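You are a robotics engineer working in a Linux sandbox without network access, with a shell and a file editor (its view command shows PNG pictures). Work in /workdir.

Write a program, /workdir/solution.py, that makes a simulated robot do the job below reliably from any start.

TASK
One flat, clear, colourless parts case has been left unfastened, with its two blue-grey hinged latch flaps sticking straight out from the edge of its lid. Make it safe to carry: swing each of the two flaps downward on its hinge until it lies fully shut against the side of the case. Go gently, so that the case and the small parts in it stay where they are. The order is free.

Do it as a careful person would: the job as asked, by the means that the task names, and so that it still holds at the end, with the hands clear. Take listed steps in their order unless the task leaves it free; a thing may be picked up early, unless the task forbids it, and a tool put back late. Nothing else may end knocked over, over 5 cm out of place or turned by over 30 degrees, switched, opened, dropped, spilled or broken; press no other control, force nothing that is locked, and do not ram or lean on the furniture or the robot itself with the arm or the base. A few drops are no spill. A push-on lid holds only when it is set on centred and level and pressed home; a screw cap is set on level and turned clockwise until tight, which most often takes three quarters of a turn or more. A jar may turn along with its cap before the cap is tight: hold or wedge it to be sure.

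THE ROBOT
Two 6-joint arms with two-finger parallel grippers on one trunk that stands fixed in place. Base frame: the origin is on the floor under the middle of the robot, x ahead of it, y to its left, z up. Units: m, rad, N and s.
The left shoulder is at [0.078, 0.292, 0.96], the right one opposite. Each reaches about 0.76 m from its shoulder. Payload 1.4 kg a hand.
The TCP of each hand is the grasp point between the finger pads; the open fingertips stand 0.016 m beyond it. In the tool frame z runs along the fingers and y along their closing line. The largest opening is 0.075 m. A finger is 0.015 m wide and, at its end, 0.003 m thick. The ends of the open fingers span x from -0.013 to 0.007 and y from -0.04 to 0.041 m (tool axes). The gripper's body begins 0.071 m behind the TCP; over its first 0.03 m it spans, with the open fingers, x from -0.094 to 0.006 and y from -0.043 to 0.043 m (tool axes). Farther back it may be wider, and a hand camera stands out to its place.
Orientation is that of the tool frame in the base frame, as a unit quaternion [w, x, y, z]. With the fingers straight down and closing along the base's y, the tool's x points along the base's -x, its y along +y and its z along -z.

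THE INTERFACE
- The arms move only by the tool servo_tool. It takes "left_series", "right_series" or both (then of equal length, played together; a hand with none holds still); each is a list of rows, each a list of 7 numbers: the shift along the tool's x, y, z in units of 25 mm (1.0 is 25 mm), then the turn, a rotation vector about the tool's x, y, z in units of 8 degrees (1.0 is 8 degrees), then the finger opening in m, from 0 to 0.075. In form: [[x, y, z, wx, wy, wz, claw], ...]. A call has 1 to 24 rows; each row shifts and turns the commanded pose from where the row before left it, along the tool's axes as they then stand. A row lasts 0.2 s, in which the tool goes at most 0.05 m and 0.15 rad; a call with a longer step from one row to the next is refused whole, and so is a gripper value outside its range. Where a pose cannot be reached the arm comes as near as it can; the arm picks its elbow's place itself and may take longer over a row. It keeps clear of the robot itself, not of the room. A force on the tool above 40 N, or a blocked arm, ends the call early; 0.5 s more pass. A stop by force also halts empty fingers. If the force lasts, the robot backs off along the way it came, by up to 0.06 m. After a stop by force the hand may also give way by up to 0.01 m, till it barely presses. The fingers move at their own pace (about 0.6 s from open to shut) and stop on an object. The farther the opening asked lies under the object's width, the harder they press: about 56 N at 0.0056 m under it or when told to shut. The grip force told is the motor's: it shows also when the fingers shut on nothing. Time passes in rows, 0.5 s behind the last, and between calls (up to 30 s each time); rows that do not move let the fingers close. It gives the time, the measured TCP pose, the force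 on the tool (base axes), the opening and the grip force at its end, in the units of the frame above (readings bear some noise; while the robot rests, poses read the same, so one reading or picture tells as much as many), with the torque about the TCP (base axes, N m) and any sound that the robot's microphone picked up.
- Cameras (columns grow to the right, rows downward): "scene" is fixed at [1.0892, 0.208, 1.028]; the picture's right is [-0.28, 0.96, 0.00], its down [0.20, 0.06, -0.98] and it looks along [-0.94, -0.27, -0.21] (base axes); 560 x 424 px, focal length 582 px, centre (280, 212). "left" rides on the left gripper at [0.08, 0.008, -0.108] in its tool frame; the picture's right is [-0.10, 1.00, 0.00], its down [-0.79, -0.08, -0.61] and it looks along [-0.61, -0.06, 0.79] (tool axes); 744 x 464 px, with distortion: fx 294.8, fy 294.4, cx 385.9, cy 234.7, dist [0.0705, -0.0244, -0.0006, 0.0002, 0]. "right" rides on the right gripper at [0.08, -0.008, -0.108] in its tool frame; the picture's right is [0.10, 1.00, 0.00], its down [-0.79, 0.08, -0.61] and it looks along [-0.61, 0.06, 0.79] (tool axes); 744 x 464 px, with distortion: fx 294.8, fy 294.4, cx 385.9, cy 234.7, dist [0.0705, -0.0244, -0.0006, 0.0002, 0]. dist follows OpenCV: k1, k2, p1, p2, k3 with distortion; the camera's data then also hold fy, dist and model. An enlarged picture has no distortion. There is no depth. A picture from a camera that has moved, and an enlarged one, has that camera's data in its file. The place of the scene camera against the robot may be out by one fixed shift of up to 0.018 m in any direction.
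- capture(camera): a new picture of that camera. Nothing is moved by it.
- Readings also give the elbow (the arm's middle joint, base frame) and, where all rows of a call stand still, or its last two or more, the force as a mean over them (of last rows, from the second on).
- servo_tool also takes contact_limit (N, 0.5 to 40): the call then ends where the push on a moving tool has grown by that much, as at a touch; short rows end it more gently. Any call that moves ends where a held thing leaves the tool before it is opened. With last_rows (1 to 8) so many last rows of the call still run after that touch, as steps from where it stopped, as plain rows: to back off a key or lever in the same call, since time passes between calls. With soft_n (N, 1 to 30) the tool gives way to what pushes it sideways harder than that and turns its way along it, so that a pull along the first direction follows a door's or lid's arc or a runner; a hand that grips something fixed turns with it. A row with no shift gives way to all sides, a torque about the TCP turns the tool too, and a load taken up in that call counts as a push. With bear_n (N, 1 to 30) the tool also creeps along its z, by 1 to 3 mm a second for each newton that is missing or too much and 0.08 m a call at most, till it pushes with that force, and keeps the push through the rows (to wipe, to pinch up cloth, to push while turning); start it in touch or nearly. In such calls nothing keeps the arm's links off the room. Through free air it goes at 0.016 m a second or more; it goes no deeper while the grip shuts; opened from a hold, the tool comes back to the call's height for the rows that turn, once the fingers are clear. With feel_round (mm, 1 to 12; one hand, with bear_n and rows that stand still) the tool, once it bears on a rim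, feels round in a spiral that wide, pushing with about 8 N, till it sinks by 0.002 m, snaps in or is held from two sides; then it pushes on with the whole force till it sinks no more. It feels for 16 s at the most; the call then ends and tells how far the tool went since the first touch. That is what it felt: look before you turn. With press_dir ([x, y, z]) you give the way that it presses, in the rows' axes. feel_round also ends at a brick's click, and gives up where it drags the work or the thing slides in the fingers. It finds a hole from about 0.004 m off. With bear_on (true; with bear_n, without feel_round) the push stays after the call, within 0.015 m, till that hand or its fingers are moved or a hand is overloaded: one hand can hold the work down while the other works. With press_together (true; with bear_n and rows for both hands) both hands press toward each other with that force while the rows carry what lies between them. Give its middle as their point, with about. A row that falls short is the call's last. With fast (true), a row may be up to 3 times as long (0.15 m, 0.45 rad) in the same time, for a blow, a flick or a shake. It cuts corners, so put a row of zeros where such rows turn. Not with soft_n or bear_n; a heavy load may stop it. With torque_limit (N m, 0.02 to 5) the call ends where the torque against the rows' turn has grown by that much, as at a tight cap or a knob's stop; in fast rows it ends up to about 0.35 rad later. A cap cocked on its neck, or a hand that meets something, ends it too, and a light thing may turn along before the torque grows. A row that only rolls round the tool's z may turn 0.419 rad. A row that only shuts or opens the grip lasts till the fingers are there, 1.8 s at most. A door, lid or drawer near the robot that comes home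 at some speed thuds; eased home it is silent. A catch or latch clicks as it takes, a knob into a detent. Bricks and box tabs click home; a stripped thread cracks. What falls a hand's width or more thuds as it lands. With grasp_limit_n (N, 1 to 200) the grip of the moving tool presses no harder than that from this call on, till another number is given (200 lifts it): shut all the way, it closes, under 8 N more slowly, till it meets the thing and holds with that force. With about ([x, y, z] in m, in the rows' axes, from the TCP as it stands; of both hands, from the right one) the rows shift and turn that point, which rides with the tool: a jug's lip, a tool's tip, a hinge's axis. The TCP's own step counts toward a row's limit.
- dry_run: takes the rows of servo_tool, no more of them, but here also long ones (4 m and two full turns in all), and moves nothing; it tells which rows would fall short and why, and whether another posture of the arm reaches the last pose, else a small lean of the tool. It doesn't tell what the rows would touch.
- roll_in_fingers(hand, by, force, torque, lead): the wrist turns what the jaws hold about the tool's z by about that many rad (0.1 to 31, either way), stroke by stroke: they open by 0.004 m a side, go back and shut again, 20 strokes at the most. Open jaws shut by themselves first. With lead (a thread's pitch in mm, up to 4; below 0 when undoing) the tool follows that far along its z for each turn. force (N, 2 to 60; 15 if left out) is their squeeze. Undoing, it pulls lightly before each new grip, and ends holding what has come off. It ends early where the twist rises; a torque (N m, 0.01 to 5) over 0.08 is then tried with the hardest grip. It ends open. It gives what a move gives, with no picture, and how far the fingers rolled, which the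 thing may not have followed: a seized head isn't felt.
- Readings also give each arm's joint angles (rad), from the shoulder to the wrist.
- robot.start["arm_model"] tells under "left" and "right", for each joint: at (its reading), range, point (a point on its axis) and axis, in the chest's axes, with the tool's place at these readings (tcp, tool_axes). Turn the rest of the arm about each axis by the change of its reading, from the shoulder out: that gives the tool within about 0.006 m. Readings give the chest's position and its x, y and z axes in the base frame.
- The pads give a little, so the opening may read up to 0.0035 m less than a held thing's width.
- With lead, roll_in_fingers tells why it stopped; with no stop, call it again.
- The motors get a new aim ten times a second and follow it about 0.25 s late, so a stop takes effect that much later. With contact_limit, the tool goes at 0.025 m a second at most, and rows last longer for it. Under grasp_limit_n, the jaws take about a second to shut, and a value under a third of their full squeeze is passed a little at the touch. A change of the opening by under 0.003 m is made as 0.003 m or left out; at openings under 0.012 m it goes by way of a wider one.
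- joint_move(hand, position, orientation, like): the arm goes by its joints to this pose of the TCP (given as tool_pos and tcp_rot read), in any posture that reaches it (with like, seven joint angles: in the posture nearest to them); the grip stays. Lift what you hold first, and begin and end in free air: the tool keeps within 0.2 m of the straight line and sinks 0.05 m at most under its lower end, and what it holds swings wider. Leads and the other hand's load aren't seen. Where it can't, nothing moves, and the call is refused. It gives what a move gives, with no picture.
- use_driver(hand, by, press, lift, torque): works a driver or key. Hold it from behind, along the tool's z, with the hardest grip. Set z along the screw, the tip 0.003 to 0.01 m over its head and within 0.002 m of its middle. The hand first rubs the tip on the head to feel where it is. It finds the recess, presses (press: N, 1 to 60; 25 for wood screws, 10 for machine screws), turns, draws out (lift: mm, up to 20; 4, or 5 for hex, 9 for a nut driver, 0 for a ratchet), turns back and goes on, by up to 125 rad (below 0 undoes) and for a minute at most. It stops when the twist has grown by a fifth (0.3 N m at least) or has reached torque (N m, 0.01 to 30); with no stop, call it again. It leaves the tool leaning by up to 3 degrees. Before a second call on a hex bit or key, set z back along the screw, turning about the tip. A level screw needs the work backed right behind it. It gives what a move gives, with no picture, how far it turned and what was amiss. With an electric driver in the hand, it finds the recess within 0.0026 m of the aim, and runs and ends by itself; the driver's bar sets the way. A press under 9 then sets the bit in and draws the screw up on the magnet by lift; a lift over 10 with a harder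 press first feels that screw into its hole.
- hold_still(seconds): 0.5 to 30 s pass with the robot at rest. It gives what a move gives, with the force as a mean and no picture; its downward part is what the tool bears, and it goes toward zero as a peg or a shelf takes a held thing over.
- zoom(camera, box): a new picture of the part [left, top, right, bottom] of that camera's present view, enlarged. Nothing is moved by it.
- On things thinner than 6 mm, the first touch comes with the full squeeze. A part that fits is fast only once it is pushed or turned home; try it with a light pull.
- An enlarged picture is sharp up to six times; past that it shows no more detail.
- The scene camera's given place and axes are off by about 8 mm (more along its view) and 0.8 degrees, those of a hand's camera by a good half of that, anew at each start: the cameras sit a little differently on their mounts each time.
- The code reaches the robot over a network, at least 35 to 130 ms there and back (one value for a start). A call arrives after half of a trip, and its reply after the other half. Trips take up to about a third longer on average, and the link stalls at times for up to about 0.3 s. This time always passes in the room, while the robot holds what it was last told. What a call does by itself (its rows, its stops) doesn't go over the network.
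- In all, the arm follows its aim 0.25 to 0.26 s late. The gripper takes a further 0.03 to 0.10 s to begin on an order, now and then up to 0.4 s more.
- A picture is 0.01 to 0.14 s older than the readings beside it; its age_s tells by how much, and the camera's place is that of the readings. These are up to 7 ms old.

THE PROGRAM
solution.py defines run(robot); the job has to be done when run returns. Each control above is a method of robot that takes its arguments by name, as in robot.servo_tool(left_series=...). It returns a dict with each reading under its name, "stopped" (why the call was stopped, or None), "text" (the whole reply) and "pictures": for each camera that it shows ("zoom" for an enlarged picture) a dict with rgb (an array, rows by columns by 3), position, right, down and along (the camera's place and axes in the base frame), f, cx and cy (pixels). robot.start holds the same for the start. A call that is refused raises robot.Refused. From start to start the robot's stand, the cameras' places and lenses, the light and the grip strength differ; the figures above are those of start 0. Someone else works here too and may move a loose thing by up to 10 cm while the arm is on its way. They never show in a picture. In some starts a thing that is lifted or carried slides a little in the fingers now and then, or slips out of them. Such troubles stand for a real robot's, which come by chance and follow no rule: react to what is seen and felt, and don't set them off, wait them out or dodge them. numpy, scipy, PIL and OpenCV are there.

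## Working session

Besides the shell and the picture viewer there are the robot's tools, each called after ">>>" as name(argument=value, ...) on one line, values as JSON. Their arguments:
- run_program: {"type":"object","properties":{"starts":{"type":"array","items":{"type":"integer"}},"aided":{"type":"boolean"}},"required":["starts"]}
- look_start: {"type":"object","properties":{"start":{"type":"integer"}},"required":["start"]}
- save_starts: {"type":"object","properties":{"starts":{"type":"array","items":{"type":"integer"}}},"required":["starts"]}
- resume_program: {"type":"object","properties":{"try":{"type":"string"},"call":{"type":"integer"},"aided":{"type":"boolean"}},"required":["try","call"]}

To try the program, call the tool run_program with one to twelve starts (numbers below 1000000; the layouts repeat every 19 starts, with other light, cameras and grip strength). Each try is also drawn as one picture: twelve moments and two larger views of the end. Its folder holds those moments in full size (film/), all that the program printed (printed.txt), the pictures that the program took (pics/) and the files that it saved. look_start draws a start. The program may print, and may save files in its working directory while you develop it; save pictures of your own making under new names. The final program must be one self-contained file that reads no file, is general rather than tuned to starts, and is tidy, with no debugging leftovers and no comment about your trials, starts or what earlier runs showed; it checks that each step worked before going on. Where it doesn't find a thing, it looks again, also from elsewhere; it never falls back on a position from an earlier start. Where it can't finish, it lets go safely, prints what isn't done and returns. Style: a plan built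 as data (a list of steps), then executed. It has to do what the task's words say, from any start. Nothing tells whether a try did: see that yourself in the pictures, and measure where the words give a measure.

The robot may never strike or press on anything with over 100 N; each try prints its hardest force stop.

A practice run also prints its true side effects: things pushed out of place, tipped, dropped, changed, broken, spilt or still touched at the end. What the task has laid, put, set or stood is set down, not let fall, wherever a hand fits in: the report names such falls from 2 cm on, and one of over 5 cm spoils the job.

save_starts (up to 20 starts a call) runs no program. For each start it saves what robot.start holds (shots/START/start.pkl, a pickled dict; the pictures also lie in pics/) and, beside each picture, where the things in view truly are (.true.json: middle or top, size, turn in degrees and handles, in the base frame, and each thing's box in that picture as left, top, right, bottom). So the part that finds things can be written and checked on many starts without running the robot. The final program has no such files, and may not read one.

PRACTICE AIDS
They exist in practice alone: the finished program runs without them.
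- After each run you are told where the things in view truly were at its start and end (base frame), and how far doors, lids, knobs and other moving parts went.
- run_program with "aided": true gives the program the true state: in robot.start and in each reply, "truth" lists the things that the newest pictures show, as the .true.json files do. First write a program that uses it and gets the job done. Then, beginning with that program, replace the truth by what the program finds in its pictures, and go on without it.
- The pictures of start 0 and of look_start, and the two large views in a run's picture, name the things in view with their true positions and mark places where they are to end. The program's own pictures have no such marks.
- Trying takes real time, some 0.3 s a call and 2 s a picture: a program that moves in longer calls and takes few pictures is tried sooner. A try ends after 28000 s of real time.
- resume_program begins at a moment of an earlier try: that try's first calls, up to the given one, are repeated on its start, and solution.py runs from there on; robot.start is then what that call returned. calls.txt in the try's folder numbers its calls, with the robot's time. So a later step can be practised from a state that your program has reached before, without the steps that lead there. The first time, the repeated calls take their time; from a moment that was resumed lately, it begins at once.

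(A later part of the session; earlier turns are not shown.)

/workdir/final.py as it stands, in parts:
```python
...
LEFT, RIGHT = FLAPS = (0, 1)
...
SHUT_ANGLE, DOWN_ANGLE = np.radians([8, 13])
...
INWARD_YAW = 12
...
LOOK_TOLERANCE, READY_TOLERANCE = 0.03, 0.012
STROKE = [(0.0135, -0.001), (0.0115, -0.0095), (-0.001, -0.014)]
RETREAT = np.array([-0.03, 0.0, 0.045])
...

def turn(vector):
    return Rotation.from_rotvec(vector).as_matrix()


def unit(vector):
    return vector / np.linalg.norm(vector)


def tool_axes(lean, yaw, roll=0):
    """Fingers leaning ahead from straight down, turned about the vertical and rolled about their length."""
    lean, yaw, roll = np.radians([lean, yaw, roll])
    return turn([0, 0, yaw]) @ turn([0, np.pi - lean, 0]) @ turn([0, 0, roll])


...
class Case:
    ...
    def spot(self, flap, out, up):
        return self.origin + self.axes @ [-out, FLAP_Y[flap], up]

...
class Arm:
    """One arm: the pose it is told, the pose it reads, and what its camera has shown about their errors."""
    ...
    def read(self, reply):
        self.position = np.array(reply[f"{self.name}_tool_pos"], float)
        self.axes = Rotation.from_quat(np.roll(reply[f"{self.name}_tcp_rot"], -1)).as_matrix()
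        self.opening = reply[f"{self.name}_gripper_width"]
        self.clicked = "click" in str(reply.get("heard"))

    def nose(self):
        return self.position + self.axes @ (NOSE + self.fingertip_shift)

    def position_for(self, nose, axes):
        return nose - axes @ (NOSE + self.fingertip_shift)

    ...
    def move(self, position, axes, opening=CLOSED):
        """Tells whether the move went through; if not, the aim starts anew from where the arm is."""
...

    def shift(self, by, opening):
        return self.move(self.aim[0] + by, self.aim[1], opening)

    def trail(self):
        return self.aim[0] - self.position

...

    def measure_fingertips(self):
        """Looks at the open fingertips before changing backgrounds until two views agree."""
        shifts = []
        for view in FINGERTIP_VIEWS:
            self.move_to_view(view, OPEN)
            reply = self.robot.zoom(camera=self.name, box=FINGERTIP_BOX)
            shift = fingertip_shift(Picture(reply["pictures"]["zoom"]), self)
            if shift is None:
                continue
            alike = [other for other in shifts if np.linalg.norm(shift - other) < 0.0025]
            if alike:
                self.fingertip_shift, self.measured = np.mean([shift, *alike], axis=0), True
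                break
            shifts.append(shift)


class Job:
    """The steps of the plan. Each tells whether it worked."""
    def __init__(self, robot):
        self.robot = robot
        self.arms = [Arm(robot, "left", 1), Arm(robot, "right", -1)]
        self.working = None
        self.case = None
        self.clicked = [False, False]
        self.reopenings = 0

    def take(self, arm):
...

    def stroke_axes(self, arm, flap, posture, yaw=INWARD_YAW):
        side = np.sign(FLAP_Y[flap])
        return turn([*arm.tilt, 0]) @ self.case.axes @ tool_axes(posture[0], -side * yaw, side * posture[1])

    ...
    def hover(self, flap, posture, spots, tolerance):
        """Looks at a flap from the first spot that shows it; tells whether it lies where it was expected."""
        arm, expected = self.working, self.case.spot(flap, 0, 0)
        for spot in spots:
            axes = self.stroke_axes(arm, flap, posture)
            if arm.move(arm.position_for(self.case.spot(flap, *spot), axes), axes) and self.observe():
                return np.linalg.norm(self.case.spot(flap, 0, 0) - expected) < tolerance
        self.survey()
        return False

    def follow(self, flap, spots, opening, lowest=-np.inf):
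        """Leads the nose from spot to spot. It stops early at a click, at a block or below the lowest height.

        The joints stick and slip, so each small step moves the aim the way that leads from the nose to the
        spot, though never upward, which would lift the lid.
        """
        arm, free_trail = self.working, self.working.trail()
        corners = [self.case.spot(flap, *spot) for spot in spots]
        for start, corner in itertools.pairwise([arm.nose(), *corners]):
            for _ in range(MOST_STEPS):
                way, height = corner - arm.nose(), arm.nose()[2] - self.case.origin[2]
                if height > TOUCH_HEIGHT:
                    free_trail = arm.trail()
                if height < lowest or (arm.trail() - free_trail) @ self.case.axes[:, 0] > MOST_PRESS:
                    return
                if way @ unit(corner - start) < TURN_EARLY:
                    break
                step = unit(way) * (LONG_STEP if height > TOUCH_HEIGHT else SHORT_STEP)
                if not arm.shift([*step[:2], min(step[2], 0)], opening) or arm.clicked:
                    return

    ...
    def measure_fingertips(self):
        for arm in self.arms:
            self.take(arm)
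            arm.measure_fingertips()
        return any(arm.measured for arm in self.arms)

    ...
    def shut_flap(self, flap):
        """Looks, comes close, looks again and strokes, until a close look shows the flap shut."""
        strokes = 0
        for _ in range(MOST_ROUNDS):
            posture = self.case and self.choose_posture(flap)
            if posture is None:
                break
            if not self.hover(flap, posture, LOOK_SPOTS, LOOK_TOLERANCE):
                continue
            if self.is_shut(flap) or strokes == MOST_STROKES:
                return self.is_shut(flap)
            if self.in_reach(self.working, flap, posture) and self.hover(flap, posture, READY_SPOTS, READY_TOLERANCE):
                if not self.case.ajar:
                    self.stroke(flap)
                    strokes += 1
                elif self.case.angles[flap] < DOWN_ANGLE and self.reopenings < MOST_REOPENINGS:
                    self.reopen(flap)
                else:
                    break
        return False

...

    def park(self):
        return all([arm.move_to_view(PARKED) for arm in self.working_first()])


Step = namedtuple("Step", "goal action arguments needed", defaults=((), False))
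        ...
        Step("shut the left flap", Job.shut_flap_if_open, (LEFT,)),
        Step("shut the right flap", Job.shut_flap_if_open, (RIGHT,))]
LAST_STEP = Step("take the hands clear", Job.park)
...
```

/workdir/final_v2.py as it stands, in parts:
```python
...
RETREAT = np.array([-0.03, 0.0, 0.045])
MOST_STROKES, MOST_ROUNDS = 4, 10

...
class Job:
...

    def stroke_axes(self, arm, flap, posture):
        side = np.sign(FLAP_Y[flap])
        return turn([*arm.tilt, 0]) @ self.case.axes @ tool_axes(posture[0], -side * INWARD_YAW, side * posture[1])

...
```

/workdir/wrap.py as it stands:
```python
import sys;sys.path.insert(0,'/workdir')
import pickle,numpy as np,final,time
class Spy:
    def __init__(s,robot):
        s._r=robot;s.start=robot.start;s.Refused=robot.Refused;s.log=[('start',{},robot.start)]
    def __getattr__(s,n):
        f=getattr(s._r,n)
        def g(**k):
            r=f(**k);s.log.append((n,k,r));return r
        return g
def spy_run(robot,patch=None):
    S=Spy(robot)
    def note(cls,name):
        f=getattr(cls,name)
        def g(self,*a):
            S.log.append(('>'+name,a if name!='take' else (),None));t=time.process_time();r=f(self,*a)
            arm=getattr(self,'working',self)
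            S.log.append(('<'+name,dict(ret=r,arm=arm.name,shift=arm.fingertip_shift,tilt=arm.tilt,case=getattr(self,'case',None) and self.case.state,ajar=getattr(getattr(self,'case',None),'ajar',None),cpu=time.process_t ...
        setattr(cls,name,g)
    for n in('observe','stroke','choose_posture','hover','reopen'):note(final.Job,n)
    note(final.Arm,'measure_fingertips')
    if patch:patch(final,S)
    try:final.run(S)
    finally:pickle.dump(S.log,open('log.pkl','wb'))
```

>>> resume_program(try="014_start12345", call=39, aided=true)

```text
start 12345: the program ran to its end; ended at 85 s after 56 calls; force stops 0; side effects: rod end tipped; picture: runs/025_start12345/film.png
truly, at the start (base frame, m): upper clear parts case left latch middle [0.676, 0.08, 0.797], turned to 90.0 degrees (shut 0.0, open 90.0); upper clear parts case right latch middle [0.676, -0.08, 0.797], turned to 90.0 degrees (shut 0.0, open 90.0); brass pinion middle [0.723, -0.114, 0.757], turned -98.0 degrees; brass pinion middle [0.725, -0.082, 0.757], turned -71.0 degrees; brass pinion middle [0.749, -0.099, 0.757], turned -97.0 degrees; wheel hex middle [0.723, -0.015, 0.756], turned -80.0 degrees; wheel hex middle [0.725, 0.017, 0.756], turned -96.0 degrees; wheel hex middle [0.725, 0.116, 0.756], turned -105.0 degrees; wheel hex middle [0.723, 0.084, 0.756], turned -113.0 degrees; wheel hex middle [0.749, 0.0, 0.756], turned -98.0 degrees
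truly, at the end (base frame, m): upper clear parts case left latch middle [0.698, 0.084, 0.79], turned to 0.0 degrees (shut 0.0, open 90.0); upper clear parts case right latch middle [0.688, -0.077, 0.805], turned to 89.9 degrees (shut 0.0, open 90.0); wheel hex middle [0.735, 0.086, 0.756], turned -114.0 degrees; wheel hex middle [0.738, 0.118, 0.756], turned -106.0 degrees; wheel hex middle [0.737, 0.019, 0.756], turned -98.0 degrees; wheel hex middle [0.761, 0.1, 0.756], turned -106.0 degrees; wheel hex middle [0.734, -0.013, 0.756], turned -81.0 degrees; wheel hex middle [0.761, 0.001, 0.756], turned -99.0 degrees; upper clear parts case lid middle [0.793, 0.001, 0.797], turned to 2.3 degrees (shut 0.0, open 115.0); upper clear parts case middle [0.791, 0.001, 0.77], turned -91.0 degrees; cream spur gear middle [0.83, 0.099, 0.757], turned -91.0 degrees; rod end middle [0.824, 0.017, 0.755], turned -95.0 degrees; brass pinion middle [0.734, -0.08, 0.757], turned -72.0 degrees; rod end middle [0.814, -0.015, 0.755], turned -107.0 degrees; brass pinion middle [0.758, -0.098, 0.757], turned -98.0 degrees; brass pinion middle [0.731, -0.112, 0.757], turned -99.0 degrees
truly, parts that move: upper clear parts case left latch turns from 0 (shut) to 90 (open) degrees: 90 at the start, -0 to 90 on the way, 0 at the end; upper clear parts case right latch turns from 0 (shut) to 90 (open) degrees: 90 at the start, 89.9 to 90 on the way, 89.9 at the end; upper clear parts case lid turns from 0 (shut) to 115 (open) degrees: 2.6 at the start, 2.3 to 2.6 on the way, 2.3 at the end
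36 False 40 False 44 True 48 True in 0,-24 lean 46 0.0463 None 0.0 [0.693, 0.082, 0.8] None
pinch -1,-23 lean 46 0.0291 None -0.0 [0.693, 0.081, 0.801] None
turn -4,-23 lean 50 0.0291 None -0.0 [0.695, 0.08, 0.8] None
turn -7,-23 lean 54 0.0291 None -0.0 [0.697, 0.08, 0.8] None
turn -11,-24 lean 58 0.0291 None -0.0 [0.698, 0.08, 0.8] None
turn -12,-25 lean 62 0.0291 None -0.0 [0.699, 0.08, 0.799] None
pull -12,-24 lean 63 0.0291 None -0.0 [0.698, 0.08, 0.799] None
pull -9,-24 lean 63 0.0291 None -0.0 [0.695, 0.082, 0.799] None
pull -6,-24 lean 63 0.0291 None -0.0 [0.692, 0.084, 0.799] None
open -6,-25 lean 63 0.0463 None 0.0 [0.702, 0.083, 0.8] None
away 23,18 lean 63 0.0463 None 0.0 [0.702, 0.083, 0.8] None
```

```bash
cd /workdir && cat > solution.py <<'E'
import sys;sys.path.insert(0,'/workdir')
import numpy as np
from final import *
def run(robot):
    arm=Arm(robot,'left',1);arm.fingertip_shift=np.array([4.5,.8,-1.2])*1e-3
    axes=tool_axes(50,-12)
    def show(r):
        arm.read(r);print((arm.nose()*1e3).round(),r['left_force'],r.get('heard'),r['stopped'],[(t['name'][-10:],t['now'],t['pivot'][0]) for t in r['truth'] if 'now' in t and 'case' in t['name'] and 'right' not in t['name']])
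    for x,z in((.66,.86),(.70,.85),(.70,.81)):arm.move(arm.position_for(np.array([x,.08,z]),axes),axes)
    for n in(8,15,25):
        show(robot.servo_tool(left_series=[[0]*7]*15,bear_n=n,press_dir=(arm.axes.T@[0,0,-1]).tolist()))
    for k in range(3):show(robot.servo_tool(left_series=[[*(arm.axes.T@[0,0,.6]),0,0,0,0]]*3))
E
```

```text
(no output)
```

>>> resume_program(try="014_start12345", call=39, aided=true)

```text
start 12345: the program ran to its end; ended at 57 s after 9 calls; force stops 0; side effects: none; picture: runs/026_start12345/film.png
truly, at the start (base frame, m): upper clear parts case left latch middle [0.676, 0.08, 0.797], turned to 90.0 degrees (shut 0.0, open 90.0); upper clear parts case right latch middle [0.676, -0.08, 0.797], turned to 90.0 degrees (shut 0.0, open 90.0); brass pinion middle [0.723, -0.114, 0.757], turned -98.0 degrees; brass pinion middle [0.725, -0.082, 0.757], turned -71.0 degrees; brass pinion middle [0.749, -0.099, 0.757], turned -97.0 degrees; wheel hex middle [0.723, -0.015, 0.756], turned -80.0 degrees; wheel hex middle [0.725, 0.017, 0.756], turned -96.0 degrees; wheel hex middle [0.725, 0.116, 0.756], turned -105.0 degrees; wheel hex middle [0.723, 0.084, 0.756], turned -113.0 degrees; wheel hex middle [0.749, 0.0, 0.756], turned -98.0 degrees
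truly, at the end (base frame, m): upper clear parts case left latch middle [0.685, 0.081, 0.79], turned to 0.1 degrees (shut 0.0, open 90.0); upper clear parts case right latch middle [0.678, -0.08, 0.805], turned to 89.9 degrees (shut 0.0, open 90.0); upper clear parts case lid middle [0.782, 0.0, 0.797], turned to 2.3 degrees (shut 0.0, open 115.0); wheel hex middle [0.725, 0.085, 0.756], turned -113.0 degrees; wheel hex middle [0.752, 0.099, 0.756], turned -105.0 degrees; wheel hex middle [0.727, 0.017, 0.756], turned -97.0 degrees; wheel hex middle [0.728, 0.117, 0.756], turned -105.0 degrees; wheel hex middle [0.751, 0.0, 0.756], turned -98.0 degrees; upper clear parts case middle [0.78, 0.0, 0.77], turned -91.0 degrees; wheel hex middle [0.725, -0.015, 0.756], turned -80.0 degrees; rod end middle [0.82, 0.017, 0.755], turned -95.0 degrees; cream spur gear middle [0.825, 0.099, 0.757], turned -90.0 degrees; rod end middle [0.817, -0.015, 0.755], turned -81.0 degrees; rod end middle [0.843, -0.001, 0.755], turned -76.0 degrees; brass pinion middle [0.726, -0.082, 0.757], turned -71.0 degrees; brass pinion middle [0.75, -0.099, 0.757], turned -97.0 degrees
truly, parts that move: upper clear parts case left latch turns from 0 (shut) to 90 (open) degrees: 90 at the start, -0 to 90 on the way, 0.1 at the end; upper clear parts case right latch turns from 0 (shut) to 90 (open) degrees: 90 at the start, 89.9 to 90 on the way, 89.9 at the end; upper clear parts case lid turns from 0 (shut) to 115 (open) degrees: 2.6 at the start, 2.3 to 2.6 on the way, 2.3 at the end
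[719.  71. 812.] [-3.5, 1.2, 4.1] None None [('left latch', 0.0, 0.689), ('s case lid', 2.3, 0.874)]
[751.  60. 819.] [0.6, -0.1, 0.2] None stopped in row 15 (left hand): the arm was blocked (hand on something outside); the commanded pose is now the measured one [('left latch', 0.1, 0.689), ('s case lid', 2.3, 0.874)]
[767.  52. 809.] [-15.1, 6.6, 15.8] None None [('left latch', 0.1, 0.689), ('s case lid', 2.3, 0.875)]
[765.  53. 813.] [7.3, -2.4, -1.0] None None [('left latch', 0.1, 0.689), ('s case lid', 2.3, 0.875)]
[757.  56. 815.] [-0.4, -0.4, -2.2] None None [('left latch', 0.1, 0.689), ('s case lid', 2.3, 0.875)]
[753.  58. 843.] [-1.1, -0.6, -2.2] None None [('left latch', 0.1, 0.689), ('s case lid', 2.3, 0.875)]
```

```bash
cd /workdir && python - <<'E'
s=open('final.py').read()
def rep(a,b,n=1):
    global s
    assert s.count(a)==n,(a,s.count(a))
    s=s.replace(a,b)
def between(a,b,new):
    global s
    i=s.index(a);j=s.index(b,i)
    s=s[:i]+new+s[j:]
between('STROKE = [','\n\ndef turn','''STROKE_SPOTS = [(0.0135, -0.001), (0.0115, -0.0095), (-0.001, -0.014)]
RETREAT = np.array([-0.03, 0.0, 0.045])
MOST_STROKES, MOST_ROUNDS = 4, 10
# The nose turns to the next spot a little early, steps short where it may touch, and keeps off the flap's edge.
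TURN_EARLY, TOUCH_HEIGHT, LOWEST_NOSE = 0.005, 0.02, -0.0145
LONG_STEP, SHORT_STEP, MOST_STEPS = 0.005, 0.002, 25
# How far the soft joints may trail their aim: inward, beyond what they did in free air, and in all.
MOST_PRESS, MOST_TRAIL = 0.009, 0.035
''')
rep('MOST_STROKES, MOST_ROUNDS = 4, 10','MOST_STROKES, MOST_ROUNDS = 4, 10')
rep('def stroke_axes(self, arm, flap, posture, yaw=INWARD_YAW):','def stroke_axes(self, arm, flap, posture):')
rep('-side * yaw, side * posture[1]','-side * INWARD_YAW, side * posture[1]')
between('    def follow(','    def measure_fingertips(self):\n        for arm','''    def push(self, flap):
        """Leads the nose down and inward until the flap clicks or blocks, or the nose nears the flap's edge.

        The joints stick and slip, so each small step moves the aim the way that leads from the nose to the
        next spot. It never moves upward: that would lift the lid, and the catch would miss its keeper.
        """
        arm, free_trail = self.working, self.working.trail()
        corners = [self.case.spot(flap, *spot) for spot in STROKE_SPOTS]
        for start, corner in itertools.pairwise([arm.nose(), *corners]):
            for _ in range(MOST_STEPS):
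                way, height = corner - arm.nose(), arm.nose()[2] - self.case.origin[2]
                if height > TOUCH_HEIGHT:
                    free_trail = arm.trail()
                if height < LOWEST_NOSE or (arm.trail() - free_trail) @ self.case.axes[:, 0] > MOST_PRESS:
                    return
                if way @ unit(corner - start) < TURN_EARLY:
                    break
                step = unit(way) * (LONG_STEP if height > TOUCH_HEIGHT else SHORT_STEP)
                if not arm.shift([*step[:2], min(step[2], 0)]) or arm.clicked:
                    return

    def stroke(self, flap):
        self.push(flap)
        self.clicked[flap] |= self.working.clicked
        self.working.shift(self.case.axes @ RETREAT)

    def is_shut(self, flap):
        return self.case.angles[flap] < (DOWN_ANGLE if self.clicked[flap] else SHUT_ANGLE)

''')
rep('''    def shift(self, by, opening):
        return self.move(self.aim[0] + by, self.aim[1], opening)''','''    def shift(self, by):
        return self.move(self.aim[0] + by, self.aim[1])''')
between('''                if not self.case.ajar:
''','''        return False

    def shut_flap_if_open''','''                self.stroke(flap)
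                strokes += 1
''')
rep('''        self.reopenings = 0
''','')
rep('''    def park(self):''','''    def lid_is_down(self):
        return self.case is not None and not self.case.ajar

    def park(self):''')
rep('''Job.shut_flap_if_open, (RIGHT,))]''','''Job.shut_flap_if_open, (RIGHT,)),
        Step("see the lid lie flat under its flaps", Job.lid_is_down)]''')
open('final.py','w').write(s)
E
sed -i "s/,'hover','reopen')/,'hover')/" wrap.py
cat > solution.py <<'E'
import sys;sys.path.insert(0,'/workdir')
from wrap import spy_run
def run(robot): spy_run(robot)
E
python -c "import final"; awk 'length>120' final.py
```

```text
(no output)
```

>>> run_program(starts=[12345,77777,314159,208,209,3,9,13,105,106], aided=true)

```text
start 12345: the program ran to its end; ended at 80 s after 79 calls; force stops 0; side effects: none; picture: runs/027_start12345/film.png
truly, at the start (base frame, m): upper clear parts case left latch middle [0.676, 0.08, 0.797], turned to 90.0 degrees (shut 0.0, open 90.0); upper clear parts case right latch middle [0.676, -0.08, 0.797], turned to 90.0 degrees (shut 0.0, open 90.0); brass pinion middle [0.723, -0.114, 0.757], turned -98.0 degrees; brass pinion middle [0.725, -0.082, 0.757], turned -71.0 degrees; brass pinion middle [0.749, -0.099, 0.757], turned -97.0 degrees; wheel hex middle [0.723, -0.015, 0.756], turned -80.0 degrees; wheel hex middle [0.725, 0.017, 0.756], turned -96.0 degrees; wheel hex middle [0.725, 0.116, 0.756], turned -105.0 degrees; wheel hex middle [0.723, 0.084, 0.756], turned -113.0 degrees; wheel hex middle [0.749, 0.0, 0.756], turned -98.0 degrees
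truly, at the end (base frame, m): upper clear parts case left latch middle [0.683, 0.08, 0.783], turned to 0.0 degrees (shut 0.0, open 90.0); upper clear parts case right latch middle [0.683, -0.08, 0.783], turned to 0.0 degrees (shut 0.0, open 90.0); brass pinion middle [0.723, -0.114, 0.757], turned -97.0 degrees; wheel hex middle [0.725, 0.116, 0.756], turned -105.0 degrees; wheel hex middle [0.723, 0.084, 0.756], turned -113.0 degrees; brass pinion middle [0.725, -0.082, 0.757], turned -71.0 degrees; brass pinion middle [0.749, -0.099, 0.757], turned -97.0 degrees; wheel hex middle [0.749, 0.099, 0.756], turned -104.0 degrees; wheel hex middle [0.723, -0.015, 0.756], turned -80.0 degrees; wheel hex middle [0.725, 0.017, 0.756], turned -96.0 degrees
truly, parts that move: upper clear parts case left latch turns from 0 (shut) to 90 (open) degrees: 90 at the start, 0 to 90 on the way, 0 at the end; upper clear parts case right latch turns from 0 (shut) to 90 (open) degrees: 90 at the start, 0 to 90 on the way, 0 at the end; upper clear parts case lid turns from 0 (shut) to 115 (open) degrees: -0 at the start, -0 to -0 on the way, -0 at the end; servo spline turns from -60 (shut) to 60 (open) degrees: -0 at the start, -0 to -0 on the way, -0 at the end
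Both flaps are shut.

start 77777: the program ran to its end; ended at 77 s after 80 calls; force stops 0; side effects: none; picture: runs/027_start77777/film.png
truly, at the start (base frame, m): upper clear parts case left latch middle [0.676, 0.03, 0.797], turned to 90.0 degrees (shut 0.0, open 90.0); upper clear parts case right latch middle [0.676, -0.131, 0.797], turned to 90.0 degrees (shut 0.0, open 90.0); brass pinion middle [0.723, -0.165, 0.757], turned -98.0 degrees; brass pinion middle [0.725, -0.133, 0.757], turned -71.0 degrees; brass pinion middle [0.749, -0.15, 0.757], turned -97.0 degrees; wheel hex middle [0.723, -0.065, 0.756], turned -80.0 degrees; wheel hex middle [0.725, -0.033, 0.756], turned -96.0 degrees; wheel hex middle [0.749, -0.05, 0.756], turned -98.0 degrees; upper clear parts case lid middle [0.78, -0.05, 0.794], turned to -0.0 degrees (shut 0.0, open 115.0); wheel hex middle [0.723, 0.034, 0.756], turned -113.0 degrees; upper clear parts case middle [0.778, -0.05, 0.77], turned -90.0 degrees; cream spur gear middle [0.822, -0.15, 0.757], turned -90.0 degrees
truly, at the end (base frame, m): upper clear parts case left latch middle [0.683, 0.03, 0.783], turned to 0.0 degrees (shut 0.0, open 90.0); upper clear parts case right latch middle [0.683, -0.131, 0.783], turned to 0.1 degrees (shut 0.0, open 90.0); brass pinion middle [0.723, -0.165, 0.757], turned -97.0 degrees; brass pinion middle [0.725, -0.133, 0.757], turned -71.0 degrees; brass pinion middle [0.749, -0.15, 0.757], turned -97.0 degrees; wheel hex middle [0.723, -0.065, 0.756], turned -80.0 degrees; wheel hex middle [0.725, 0.066, 0.756], turned -105.0 degrees; wheel hex middle [0.723, 0.034, 0.756], turned -113.0 degrees; wheel hex middle [0.725, -0.033, 0.756], turned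 -96.0 degrees; wheel hex middle [0.749, -0.05, 0.756], turned -98.0 degrees; wheel hex middle [0.749, 0.049, 0.756], turned -104.0 degrees; upper clear parts case lid middle [0.78, -0.05, 0.794], turned to -0.0 degrees (shut 0.0, open 115.0)
truly, parts that move: upper clear parts case left latch turns from 0 (shut) to 90 (open) degrees: 90 at the start, 0 to 90 on the way, 0 at the end; upper clear parts case right latch turns from 0 (shut) to 90 (open) degrees: 90 at the start, 0.1 to 90 on the way, 0.1 at the end; upper clear parts case lid turns from 0 (shut) to 115 (open) degrees: -0 at the start, -0 to -0 on the way, -0 at the end; servo spline turns from -60 (shut) to 60 (open) degrees: -0 at the start, -0 to -0 on the way, -0 at the end
Both flaps are shut.

start 314159: the program ran to its end; ended at 79 s after 85 calls; force stops 0; side effects: none; picture: runs/027_start314159/film.png
truly, at the start (base frame, m): upper clear parts case left latch middle [0.676, 0.03, 0.797], turned to 90.0 degrees (shut 0.0, open 90.0); upper clear parts case right latch middle [0.676, -0.131, 0.797], turned to 90.0 degrees (shut 0.0, open 90.0); brass pinion middle [0.723, -0.165, 0.757], turned -98.0 degrees; brass pinion middle [0.725, -0.133, 0.757], turned -71.0 degrees; wheel hex middle [0.723, -0.065, 0.756], turned -80.0 degrees; wheel hex middle [0.725, -0.033, 0.756], turned -96.0 degrees; wheel hex middle [0.725, 0.066, 0.756], turned -105.0 degrees; wheel hex middle [0.723, 0.034, 0.756], turned -113.0 degrees; brass pinion middle [0.749, -0.15, 0.757], turned -97.0 degrees; wheel hex middle [0.749, -0.05, 0.756], turned -98.0 degrees
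truly, at the end (base frame, m): upper clear parts case left latch middle [0.683, 0.03, 0.783], turned to -0.0 degrees (shut 0.0, open 90.0); upper clear parts case right latch middle [0.683, -0.131, 0.783], turned to 0.1 degrees (shut 0.0, open 90.0); brass pinion middle [0.723, -0.165, 0.757], turned -98.0 degrees; brass pinion middle [0.725, -0.133, 0.757], turned -71.0 degrees; brass pinion middle [0.749, -0.15, 0.757], turned -97.0 degrees; wheel hex middle [0.723, -0.065, 0.756], turned -80.0 degrees; wheel hex middle [0.725, 0.066, 0.756], turned -105.0 degrees; wheel hex middle [0.723, 0.034, 0.756], turned -113.0 degrees; wheel hex middle [0.725, -0.033, 0.756], turned -96.0 degrees; wheel hex middle [0.749, -0.05, 0.756], turned -98.0 degrees; wheel hex middle [0.749, 0.049, 0.756], turned -104.0 degrees; upper clear parts case lid middle [0.78, -0.05, 0.794], turned to -0.0 degrees (shut 0.0, open 115.0)
truly, parts that move: upper clear parts case left latch turns from 0 (shut) to 90 (open) degrees: 90 at the start, -0 to 90 on the way, -0 at the end; upper clear parts case right latch turns from 0 (shut) to 90 (open) degrees: 90 at the start, 0.1 to 90 on the way, 0.1 at the end; upper clear parts case lid turns from 0 (shut) to 115 (open) degrees: -0 at the start, -0 to -0 on the way, -0 at the end; servo spline turns from -60 (shut) to 60 (open) degrees: -0 at the start, -0 to -0 on the way, -0 at the end
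Both flaps are shut.

start 208: the program ran to its end; ended at 82 s after 88 calls; force stops 0; side effects: none; picture: runs/027_start208/film.png
truly, at the start (base frame, m): upper clear parts case left latch middle [0.676, 0.08, 0.797], turned to 90.0 degrees (shut 0.0, open 90.0); upper clear parts case right latch middle [0.676, -0.081, 0.797], turned to 90.0 degrees (shut 0.0, open 90.0); brass pinion middle [0.723, -0.115, 0.757], turned -98.0 degrees; brass pinion middle [0.725, -0.083, 0.757], turned -71.0 degrees; wheel hex middle [0.723, -0.015, 0.756], turned -80.0 degrees; brass pinion middle [0.749, -0.1, 0.757], turned -97.0 degrees; wheel hex middle [0.725, 0.017, 0.756], turned -96.0 degrees; wheel hex middle [0.725, 0.116, 0.756], turned -105.0 degrees; wheel hex middle [0.723, 0.084, 0.756], turned -113.0 degrees; wheel hex middle [0.749, 0.0, 0.756], turned -98.0 degrees
truly, at the end (base frame, m): upper clear parts case left latch middle [0.683, 0.08, 0.783], turned to -0.0 degrees (shut 0.0, open 90.0); upper clear parts case right latch middle [0.683, -0.081, 0.783], turned to 0.1 degrees (shut 0.0, open 90.0); brass pinion middle [0.723, -0.115, 0.757], turned -98.0 degrees; wheel hex middle [0.725, 0.116, 0.756], turned -105.0 degrees; brass pinion middle [0.725, -0.083, 0.757], turned -71.0 degrees; wheel hex middle [0.723, 0.084, 0.756], turned -113.0 degrees; brass pinion middle [0.749, -0.1, 0.757], turned -97.0 degrees; wheel hex middle [0.749, 0.099, 0.756], turned -104.0 degrees; wheel hex middle [0.723, -0.015, 0.756], turned -80.0 degrees; wheel hex middle [0.725, 0.017, 0.756], turned -96.0 degrees
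truly, parts that move: upper clear parts case left latch turns from 0 (shut) to 90 (open) degrees: 90 at the start, -0 to 90 on the way, -0 at the end; upper clear parts case right latch turns from 0 (shut) to 90 (open) degrees: 90 at the start, 0.1 to 90 on the way, 0.1 at the end; upper clear parts case lid turns from 0 (shut) to 115 (open) degrees: -0 at the start, -0 to -0 on the way, -0 at the end
Both flaps are shut.

start 209: the program ran to its end; ended at 79 s after 78 calls; force stops 0; side effects: none; picture: runs/027_start209/film.png
truly, at the start (base frame, m): upper clear parts case left latch middle [0.626, 0.13, 0.797], turned to 90.0 degrees (shut 0.0, open 90.0); upper clear parts case right latch middle [0.626, -0.03, 0.797], turned to 90.0 degrees (shut 0.0, open 90.0); wheel hex middle [0.675, 0.166, 0.756], turned -105.0 degrees; wheel hex middle [0.673, 0.134, 0.756], turned -113.0 degrees; wheel hex middle [0.675, 0.067, 0.756], turned -96.0 degrees; wheel hex middle [0.699, 0.149, 0.756], turned -104.0 degrees; wheel hex middle [0.673, 0.035, 0.756], turned -80.0 degrees; wheel hex middle [0.699, 0.05, 0.756], turned -98.0 degrees; brass pinion middle [0.673, -0.064, 0.757], turned -98.0 degrees; brass pinion middle [0.675, -0.032, 0.757], turned -71.0 degrees; upper clear parts case lid middle [0.73, 0.05, 0.794], turned to -0.0 degrees (shut 0.0, open 115.0); upper clear parts case middle [0.728, 0.05, 0.77], turned -90.0 degrees; brass pinion middle [0.699, -0.049, 0.757], turned -97.0 degrees
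truly, at the end (base frame, m): upper clear parts case left latch middle [0.633, 0.13, 0.783], turned to -0.0 degrees (shut 0.0, open 90.0); upper clear parts case right latch middle [0.633, -0.03, 0.783], turned to -0.0 degrees (shut 0.0, open 90.0); wheel hex middle [0.675, 0.166, 0.756], turned -105.0 degrees; wheel hex middle [0.673, 0.134, 0.756], turned -113.0 degrees; wheel hex middle [0.699, 0.149, 0.756], turned -104.0 degrees; brass pinion middle [0.673, -0.064, 0.757], turned -98.0 degrees; wheel hex middle [0.675, 0.067, 0.756], turned -96.0 degrees; wheel hex middle [0.673, 0.035, 0.756], turned -80.0 degrees; brass pinion middle [0.675, -0.032, 0.757], turned -71.0 degrees; brass pinion middle [0.699, -0.049, 0.757], turned -97.0 degrees; wheel hex middle [0.699, 0.05, 0.756], turned -98.0 degrees; upper clear parts case lid middle [0.73, 0.05, 0.794], turned to -0.0 degrees (shut 0.0, open 115.0); upper clear parts case middle [0.728, 0.05, 0.77], turned -90.0 degrees; cream spur gear middle [0.772, 0.149, 0.757], turned -90.0 degrees; rod end middle [0.767, 0.067, 0.755], turned -94.0 degrees
truly, parts that move: upper clear parts case left latch turns from 0 (shut) to 90 (open) degrees: 90 at the start, -0 to 90 on the way, -0 at the end; upper clear parts case right latch turns from 0 (shut) to 90 (open) degrees: 90 at the start, -0 to 90 on the way, -0 at the end; upper clear parts case lid turns from 0 (shut) to 115 (open) degrees: -0 at the start, -0 to -0 on the way, -0 at the end; servo spline turns from -60 (shut) to 60 (open) degrees: -0 at the start, -0 to -0 on the way, -0 at the end
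Both flaps are shut.

start 3: the program ran to its end; ended at 73 s after 78 calls; force stops 0; side effects: none; picture: runs/027_start3/film.png
truly, at the start (base frame, m): upper clear parts case left latch middle [0.676, 0.08, 0.797], turned to 90.0 degrees (shut 0.0, open 90.0); upper clear parts case right latch middle [0.676, -0.08, 0.797], turned to 90.0 degrees (shut 0.0, open 90.0); wheel hex middle [0.725, 0.116, 0.756], turned -105.0 degrees; wheel hex middle [0.723, 0.084, 0.756], turned -113.0 degrees; wheel hex middle [0.725, 0.017, 0.756], turned -96.0 degrees; wheel hex middle [0.749, 0.099, 0.756], turned -104.0 degrees; wheel hex middle [0.723, -0.015, 0.756], turned -80.0 degrees; wheel hex middle [0.749, 0.0, 0.756], turned -98.0 degrees; brass pinion middle [0.725, -0.082, 0.757], turned -71.0 degrees; upper clear parts case lid middle [0.78, 0.0, 0.794], turned to -0.0 degrees (shut 0.0, open 115.0)
truly, at the end (base frame, m): upper clear parts case left latch middle [0.683, 0.08, 0.783], turned to 0.0 degrees (shut 0.0, open 90.0); upper clear parts case right latch middle [0.683, -0.08, 0.783], turned to 0.1 degrees (shut 0.0, open 90.0); wheel hex middle [0.725, 0.116, 0.756], turned -105.0 degrees; brass pinion middle [0.723, -0.115, 0.757], turned -98.0 degrees; wheel hex middle [0.723, 0.084, 0.756], turned -113.0 degrees; brass pinion middle [0.725, -0.083, 0.757], turned -71.0 degrees; wheel hex middle [0.749, 0.099, 0.756], turned -104.0 degrees; brass pinion middle [0.749, -0.1, 0.757], turned -97.0 degrees; wheel hex middle [0.725, 0.017, 0.756], turned -96.0 degrees; wheel hex middle [0.723, -0.015, 0.756], turned -80.0 degrees
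truly, parts that move: upper clear parts case left latch turns from 0 (shut) to 90 (open) degrees: 90 at the start, 0 to 90 on the way, 0 at the end; upper clear parts case right latch turns from 0 (shut) to 90 (open) degrees: 90 at the start, 0.1 to 90 on the way, 0.1 at the end; upper clear parts case lid turns from 0 (shut) to 115 (open) degrees: -0 at the start, -0 to -0 on the way, -0 at the end; servo spline turns from -60 (shut) to 60 (open) degrees: -0 at the start, -0 to -0 on the way, -0 at the end
Both flaps are shut.

start 9: the program ran to its end; ended at 72 s after 77 calls; force stops 0; side effects: none; picture: runs/027_start9/film.png
truly, at the start (base frame, m): upper clear parts case left latch middle [0.626, 0.08, 0.797], turned to 90.0 degrees (shut 0.0, open 90.0); upper clear parts case right latch middle [0.626, -0.081, 0.797], turned to 90.0 degrees (shut 0.0, open 90.0); wheel hex middle [0.675, 0.116, 0.756], turned -105.0 degrees; wheel hex middle [0.673, 0.084, 0.756], turned -113.0 degrees; wheel hex middle [0.699, 0.099, 0.756], turned -104.0 degrees; wheel hex middle [0.675, 0.017, 0.756], turned -96.0 degrees; wheel hex middle [0.673, -0.015, 0.756], turned -80.0 degrees; wheel hex middle [0.699, 0.0, 0.756], turned -98.0 degrees; upper clear parts case lid middle [0.73, 0.0, 0.794], turned to -0.0 degrees (shut 0.0, open 115.0); brass pinion middle [0.673, -0.115, 0.757], turned -98.0 degrees; brass pinion middle [0.675, -0.083, 0.757], turned -71.0 degrees; upper clear parts case middle [0.728, 0.0, 0.77], turned -90.0 degrees
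truly, at the end (base frame, m): upper clear parts case left latch middle [0.633, 0.08, 0.783], turned to -0.0 degrees (shut 0.0, open 90.0); upper clear parts case right latch middle [0.633, -0.081, 0.783], turned to 0.1 degrees (shut 0.0, open 90.0); wheel hex middle [0.675, 0.116, 0.756], turned -105.0 degrees; brass pinion middle [0.673, -0.115, 0.757], turned -98.0 degrees; wheel hex middle [0.673, 0.084, 0.756], turned -113.0 degrees; brass pinion middle [0.675, -0.083, 0.757], turned -71.0 degrees; wheel hex middle [0.699, 0.099, 0.756], turned -104.0 degrees; brass pinion middle [0.699, -0.1, 0.757], turned -97.0 degrees; wheel hex middle [0.675, 0.017, 0.756], turned -96.0 degrees; wheel hex middle [0.673, -0.015, 0.756], turned -80.0 degrees; wheel hex middle [0.699, 0.0, 0.756], turned -98.0 degrees; upper clear parts case lid middle [0.73, 0.0, 0.794], turned to -0.0 degrees (shut 0.0, open 115.0); cream spur gear middle [0.772, 0.099, 0.757], turned -90.0 degrees; cream spur gear middle [0.772, -0.1, 0.757], turned -90.0 degrees; upper clear parts case middle [0.729, 0.0, 0.77], turned -90.0 degrees
truly, parts that move: upper clear parts case left latch turns from 0 (shut) to 90 (open) degrees: 90 at the start, -0 to 90 on the way, -0 at the end; upper clear parts case right latch turns from 0 (shut) to 90 (open) degrees: 90 at the start, 0.1 to 90 on the way, 0.1 at the end; upper clear parts case lid turns from 0 (shut) to 115 (open) degrees: -0 at the start, -0 to -0 on the way, -0 at the end; servo spline turns from -60 (shut) to 60 (open) degrees: -0 at the start, -0 to -0 on the way, -0 at the end; brake knob turns from -120 (shut) to 120 (open) degrees: -0 at the start, -0 to -0 on the way, -0 at the end
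Both flaps are shut.

start 13: the program ran to its end; ended at 79 s after 79 calls; force stops 0; side effects: none; picture: runs/027_start13/film.png
truly, at the start (base frame, m): upper clear parts case left latch middle [0.676, 0.03, 0.797], turned to 90.0 degrees (shut 0.0, open 90.0); upper clear parts case right latch middle [0.676, -0.131, 0.797], turned to 90.0 degrees (shut 0.0, open 90.0); brass pinion middle [0.723, -0.165, 0.757], turned -98.0 degrees; brass pinion middle [0.725, -0.133, 0.757], turned -71.0 degrees; wheel hex middle [0.723, -0.065, 0.756], turned -80.0 degrees; brass pinion middle [0.749, -0.15, 0.757], turned -97.0 degrees; wheel hex middle [0.725, -0.033, 0.756], turned -96.0 degrees; wheel hex middle [0.749, -0.05, 0.756], turned -98.0 degrees; wheel hex middle [0.723, 0.034, 0.756], turned -113.0 degrees; upper clear parts case lid middle [0.78, -0.05, 0.794], turned to -0.0 degrees (shut 0.0, open 115.0); upper clear parts case middle [0.778, -0.05, 0.77], turned -90.0 degrees; wheel hex middle [0.725, 0.066, 0.756], turned -105.0 degrees
truly, at the end (base frame, m): upper clear parts case left latch middle [0.683, 0.03, 0.783], turned to 0.0 degrees (shut 0.0, open 90.0); upper clear parts case right latch middle [0.683, -0.131, 0.783], turned to 0.1 degrees (shut 0.0, open 90.0); brass pinion middle [0.723, -0.165, 0.757], turned -98.0 degrees; brass pinion middle [0.725, -0.133, 0.757], turned -71.0 degrees; brass pinion middle [0.749, -0.15, 0.757], turned -97.0 degrees; wheel hex middle [0.725, 0.066, 0.756], turned -105.0 degrees; wheel hex middle [0.723, -0.065, 0.756], turned -80.0 degrees; wheel hex middle [0.723, 0.034, 0.756], turned -113.0 degrees; wheel hex middle [0.725, -0.033, 0.756], turned -96.0 degrees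; wheel hex middle [0.749, 0.049, 0.756], turned -104.0 degrees; wheel hex middle [0.749, -0.05, 0.756], turned -98.0 degrees; upper clear parts case lid middle [0.78, -0.05, 0.794], turned to -0.0 degrees (shut 0.0, open 115.0)
truly, parts that move: upper clear parts case left latch turns from 0 (shut) to 90 (open) degrees: 90 at the start, 0 to 90 on the way, 0 at the end; upper clear parts case right latch turns from 0 (shut) to 90 (open) degrees: 90 at the start, 0.1 to 90 on the way, 0.1 at the end; upper clear parts case lid turns from 0 (shut) to 115 (open) degrees: -0 at the start, -0 to -0 on the way, -0 at the end; servo spline turns from -60 (shut) to 60 (open) degrees: -0 at the start, -0 to -0 on the way, -0 at the end
Both flaps are shut.

start 105: the program ran to its end; ended at 79 s after 83 calls; force stops 0; side effects: none; picture: runs/027_start105/film.png
truly, at the start (base frame, m): upper clear parts case left latch middle [0.676, 0.03, 0.797], turned to 90.0 degrees (shut 0.0, open 90.0); upper clear parts case right latch middle [0.676, -0.131, 0.797], turned to 90.0 degrees (shut 0.0, open 90.0); brass pinion middle [0.723, -0.165, 0.757], turned -98.0 degrees; brass pinion middle [0.725, -0.133, 0.757], turned -71.0 degrees
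truly, at the end (base frame, m): upper clear parts case left latch middle [0.683, 0.03, 0.783], turned to 0.0 degrees (shut 0.0, open 90.0); upper clear parts case right latch middle [0.683, -0.131, 0.783], turned to -0.0 degrees (shut 0.0, open 90.0); brass pinion middle [0.723, -0.165, 0.757], turned -97.0 degrees; brass pinion middle [0.725, -0.133, 0.757], turned -71.0 degrees; brass pinion middle [0.749, -0.15, 0.757], turned -97.0 degrees; wheel hex middle [0.723, -0.065, 0.756], turned -80.0 degrees; wheel hex middle [0.725, 0.066, 0.756], turned -105.0 degrees; wheel hex middle [0.723, 0.034, 0.756], turned -113.0 degrees; wheel hex middle [0.725, -0.033, 0.756], turned -96.0 degrees; wheel hex middle [0.749, -0.05, 0.756], turned -98.0 degrees; wheel hex middle [0.749, 0.049, 0.756], turned -104.0 degrees; upper clear parts case lid middle [0.78, -0.05, 0.794], turned to -0.0 degrees (shut 0.0, open 115.0)
truly, parts that move: upper clear parts case left latch turns from 0 (shut) to 90 (open) degrees: 90 at the start, 0 to 90 on the way, 0 at the end; upper clear parts case right latch turns from 0 (shut) to 90 (open) degrees: 90 at the start, -0 to 90 on the way, -0 at the end; upper clear parts case lid turns from 0 (shut) to 115 (open) degrees: -0 at the start, -0 to -0 on the way, -0 at the end; servo spline turns from -60 (shut) to 60 (open) degrees: -0 at the start, -0 to -0 on the way, -0 at the end
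Both flaps are shut.

start 106: the program ran to its end; ended at 80 s after 78 calls; force stops 0; side effects: none; picture: runs/027_start106/film.png
truly, at the start (base frame, m): upper clear parts case left latch middle [0.676, 0.08, 0.797], turned to 90.0 degrees (shut 0.0, open 90.0); upper clear parts case right latch middle [0.676, -0.081, 0.797], turned to 90.0 degrees (shut 0.0, open 90.0)
truly, at the end (base frame, m): upper clear parts case left latch middle [0.683, 0.08, 0.783], turned to 0.0 degrees (shut 0.0, open 90.0); upper clear parts case right latch middle [0.683, -0.081, 0.783], turned to -0.0 degrees (shut 0.0, open 90.0); wheel hex middle [0.725, 0.116, 0.756], turned -105.0 degrees; brass pinion middle [0.723, -0.115, 0.757], turned -98.0 degrees; wheel hex middle [0.723, 0.084, 0.756], turned -113.0 degrees; brass pinion middle [0.725, -0.083, 0.757], turned -71.0 degrees; wheel hex middle [0.749, 0.099, 0.756], turned -104.0 degrees; brass pinion middle [0.749, -0.1, 0.757], turned -97.0 degrees; wheel hex middle [0.725, 0.017, 0.756], turned -96.0 degrees; wheel hex middle [0.723, -0.015, 0.756], turned -80.0 degrees
truly, parts that move: upper clear parts case left latch turns from 0 (shut) to 90 (open) degrees: 90 at the start, 0 to 90 on the way, 0 at the end; upper clear parts case right latch turns from 0 (shut) to 90 (open) degrees: 90 at the start, -0 to 90 on the way, -0 at the end; upper clear parts case lid turns from 0 (shut) to 115 (open) degrees: -0 at the start, -0 to -0 on the way, -0 at the end; servo spline turns from -60 (shut) to 60 (open) degrees: -0 at the start, -0 to -0 on the way, -0 at the end
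Both flaps are shut.
```

```bash
cd /workdir && python rep2.py 027 && python strokes.py 027
```

```text
027_start3 [Sl 90>0 n21 8,-10 c F-9] [Sr 91>0 n20 9,-9 c F-8]  Both flaps are shut.
027_start9 [Sl 90>-0 n20 8,-6 c F-9] [Sr 91>0 n20 8,-7 c F-9]  Both flaps are shut.
027_start13 [Sl 90>0 n21 7,-7 c F-11] [Sr 92>0 n21 8,-9 c F-11]  Both flaps are shut.
027_start105 [Sl 89>0 n21 10,-8 c F-14] [Sr 90>-0 n23 7,-11 c F-9]  Both flaps are shut.
027_start106 [Sl 90>0 n21 8,-9 c F-9] [Sr 90>-0 n20 7,-7 c F-12]  Both flaps are shut.
027_start208 HOVERFAIL [Sl 90>-0 n21 8,-7 c F-12] HOVERFAIL [Sr 90>0 n24 7,-12 c F-11]  Both flaps are shut.
027_start209 [Sl 89>-0 n21 9,-9 c F-10] [Sr 90>-0 n20 9,-7 c F-9]  Both flaps are shut.
027_start12345 [Sl 90>0 n20 9,-10 c F-12] [Sr 91>0 n22 7,-9 c F-10]  Both flaps are shut.
027_start77777 [Sl 89>0 n21 9,-7 c F-13] [Sr 90>0 n22 9,-10 c F-10]  Both flaps are shut.
027_start314159 HOVERFAIL [Sl 90>-0 n22 8,-9 c F-9] HOVERFAIL [Sr 91>0 n20 8,-7 c F-11]  Both flaps are shut.
20 lowest [-12. -11. -11. -11. -10. -10. -10.  -9.  -9.  -9.  -9.  -8.  -8.  -8.  -8.  -7.  -7.  -7.  -7.  -7.]
rise [0. 0. 0. 0. 0. 0. 0. 0. 0. 0. 0. 0. 0. 0. 1. 1. 1. 1. 1. 2.]
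```

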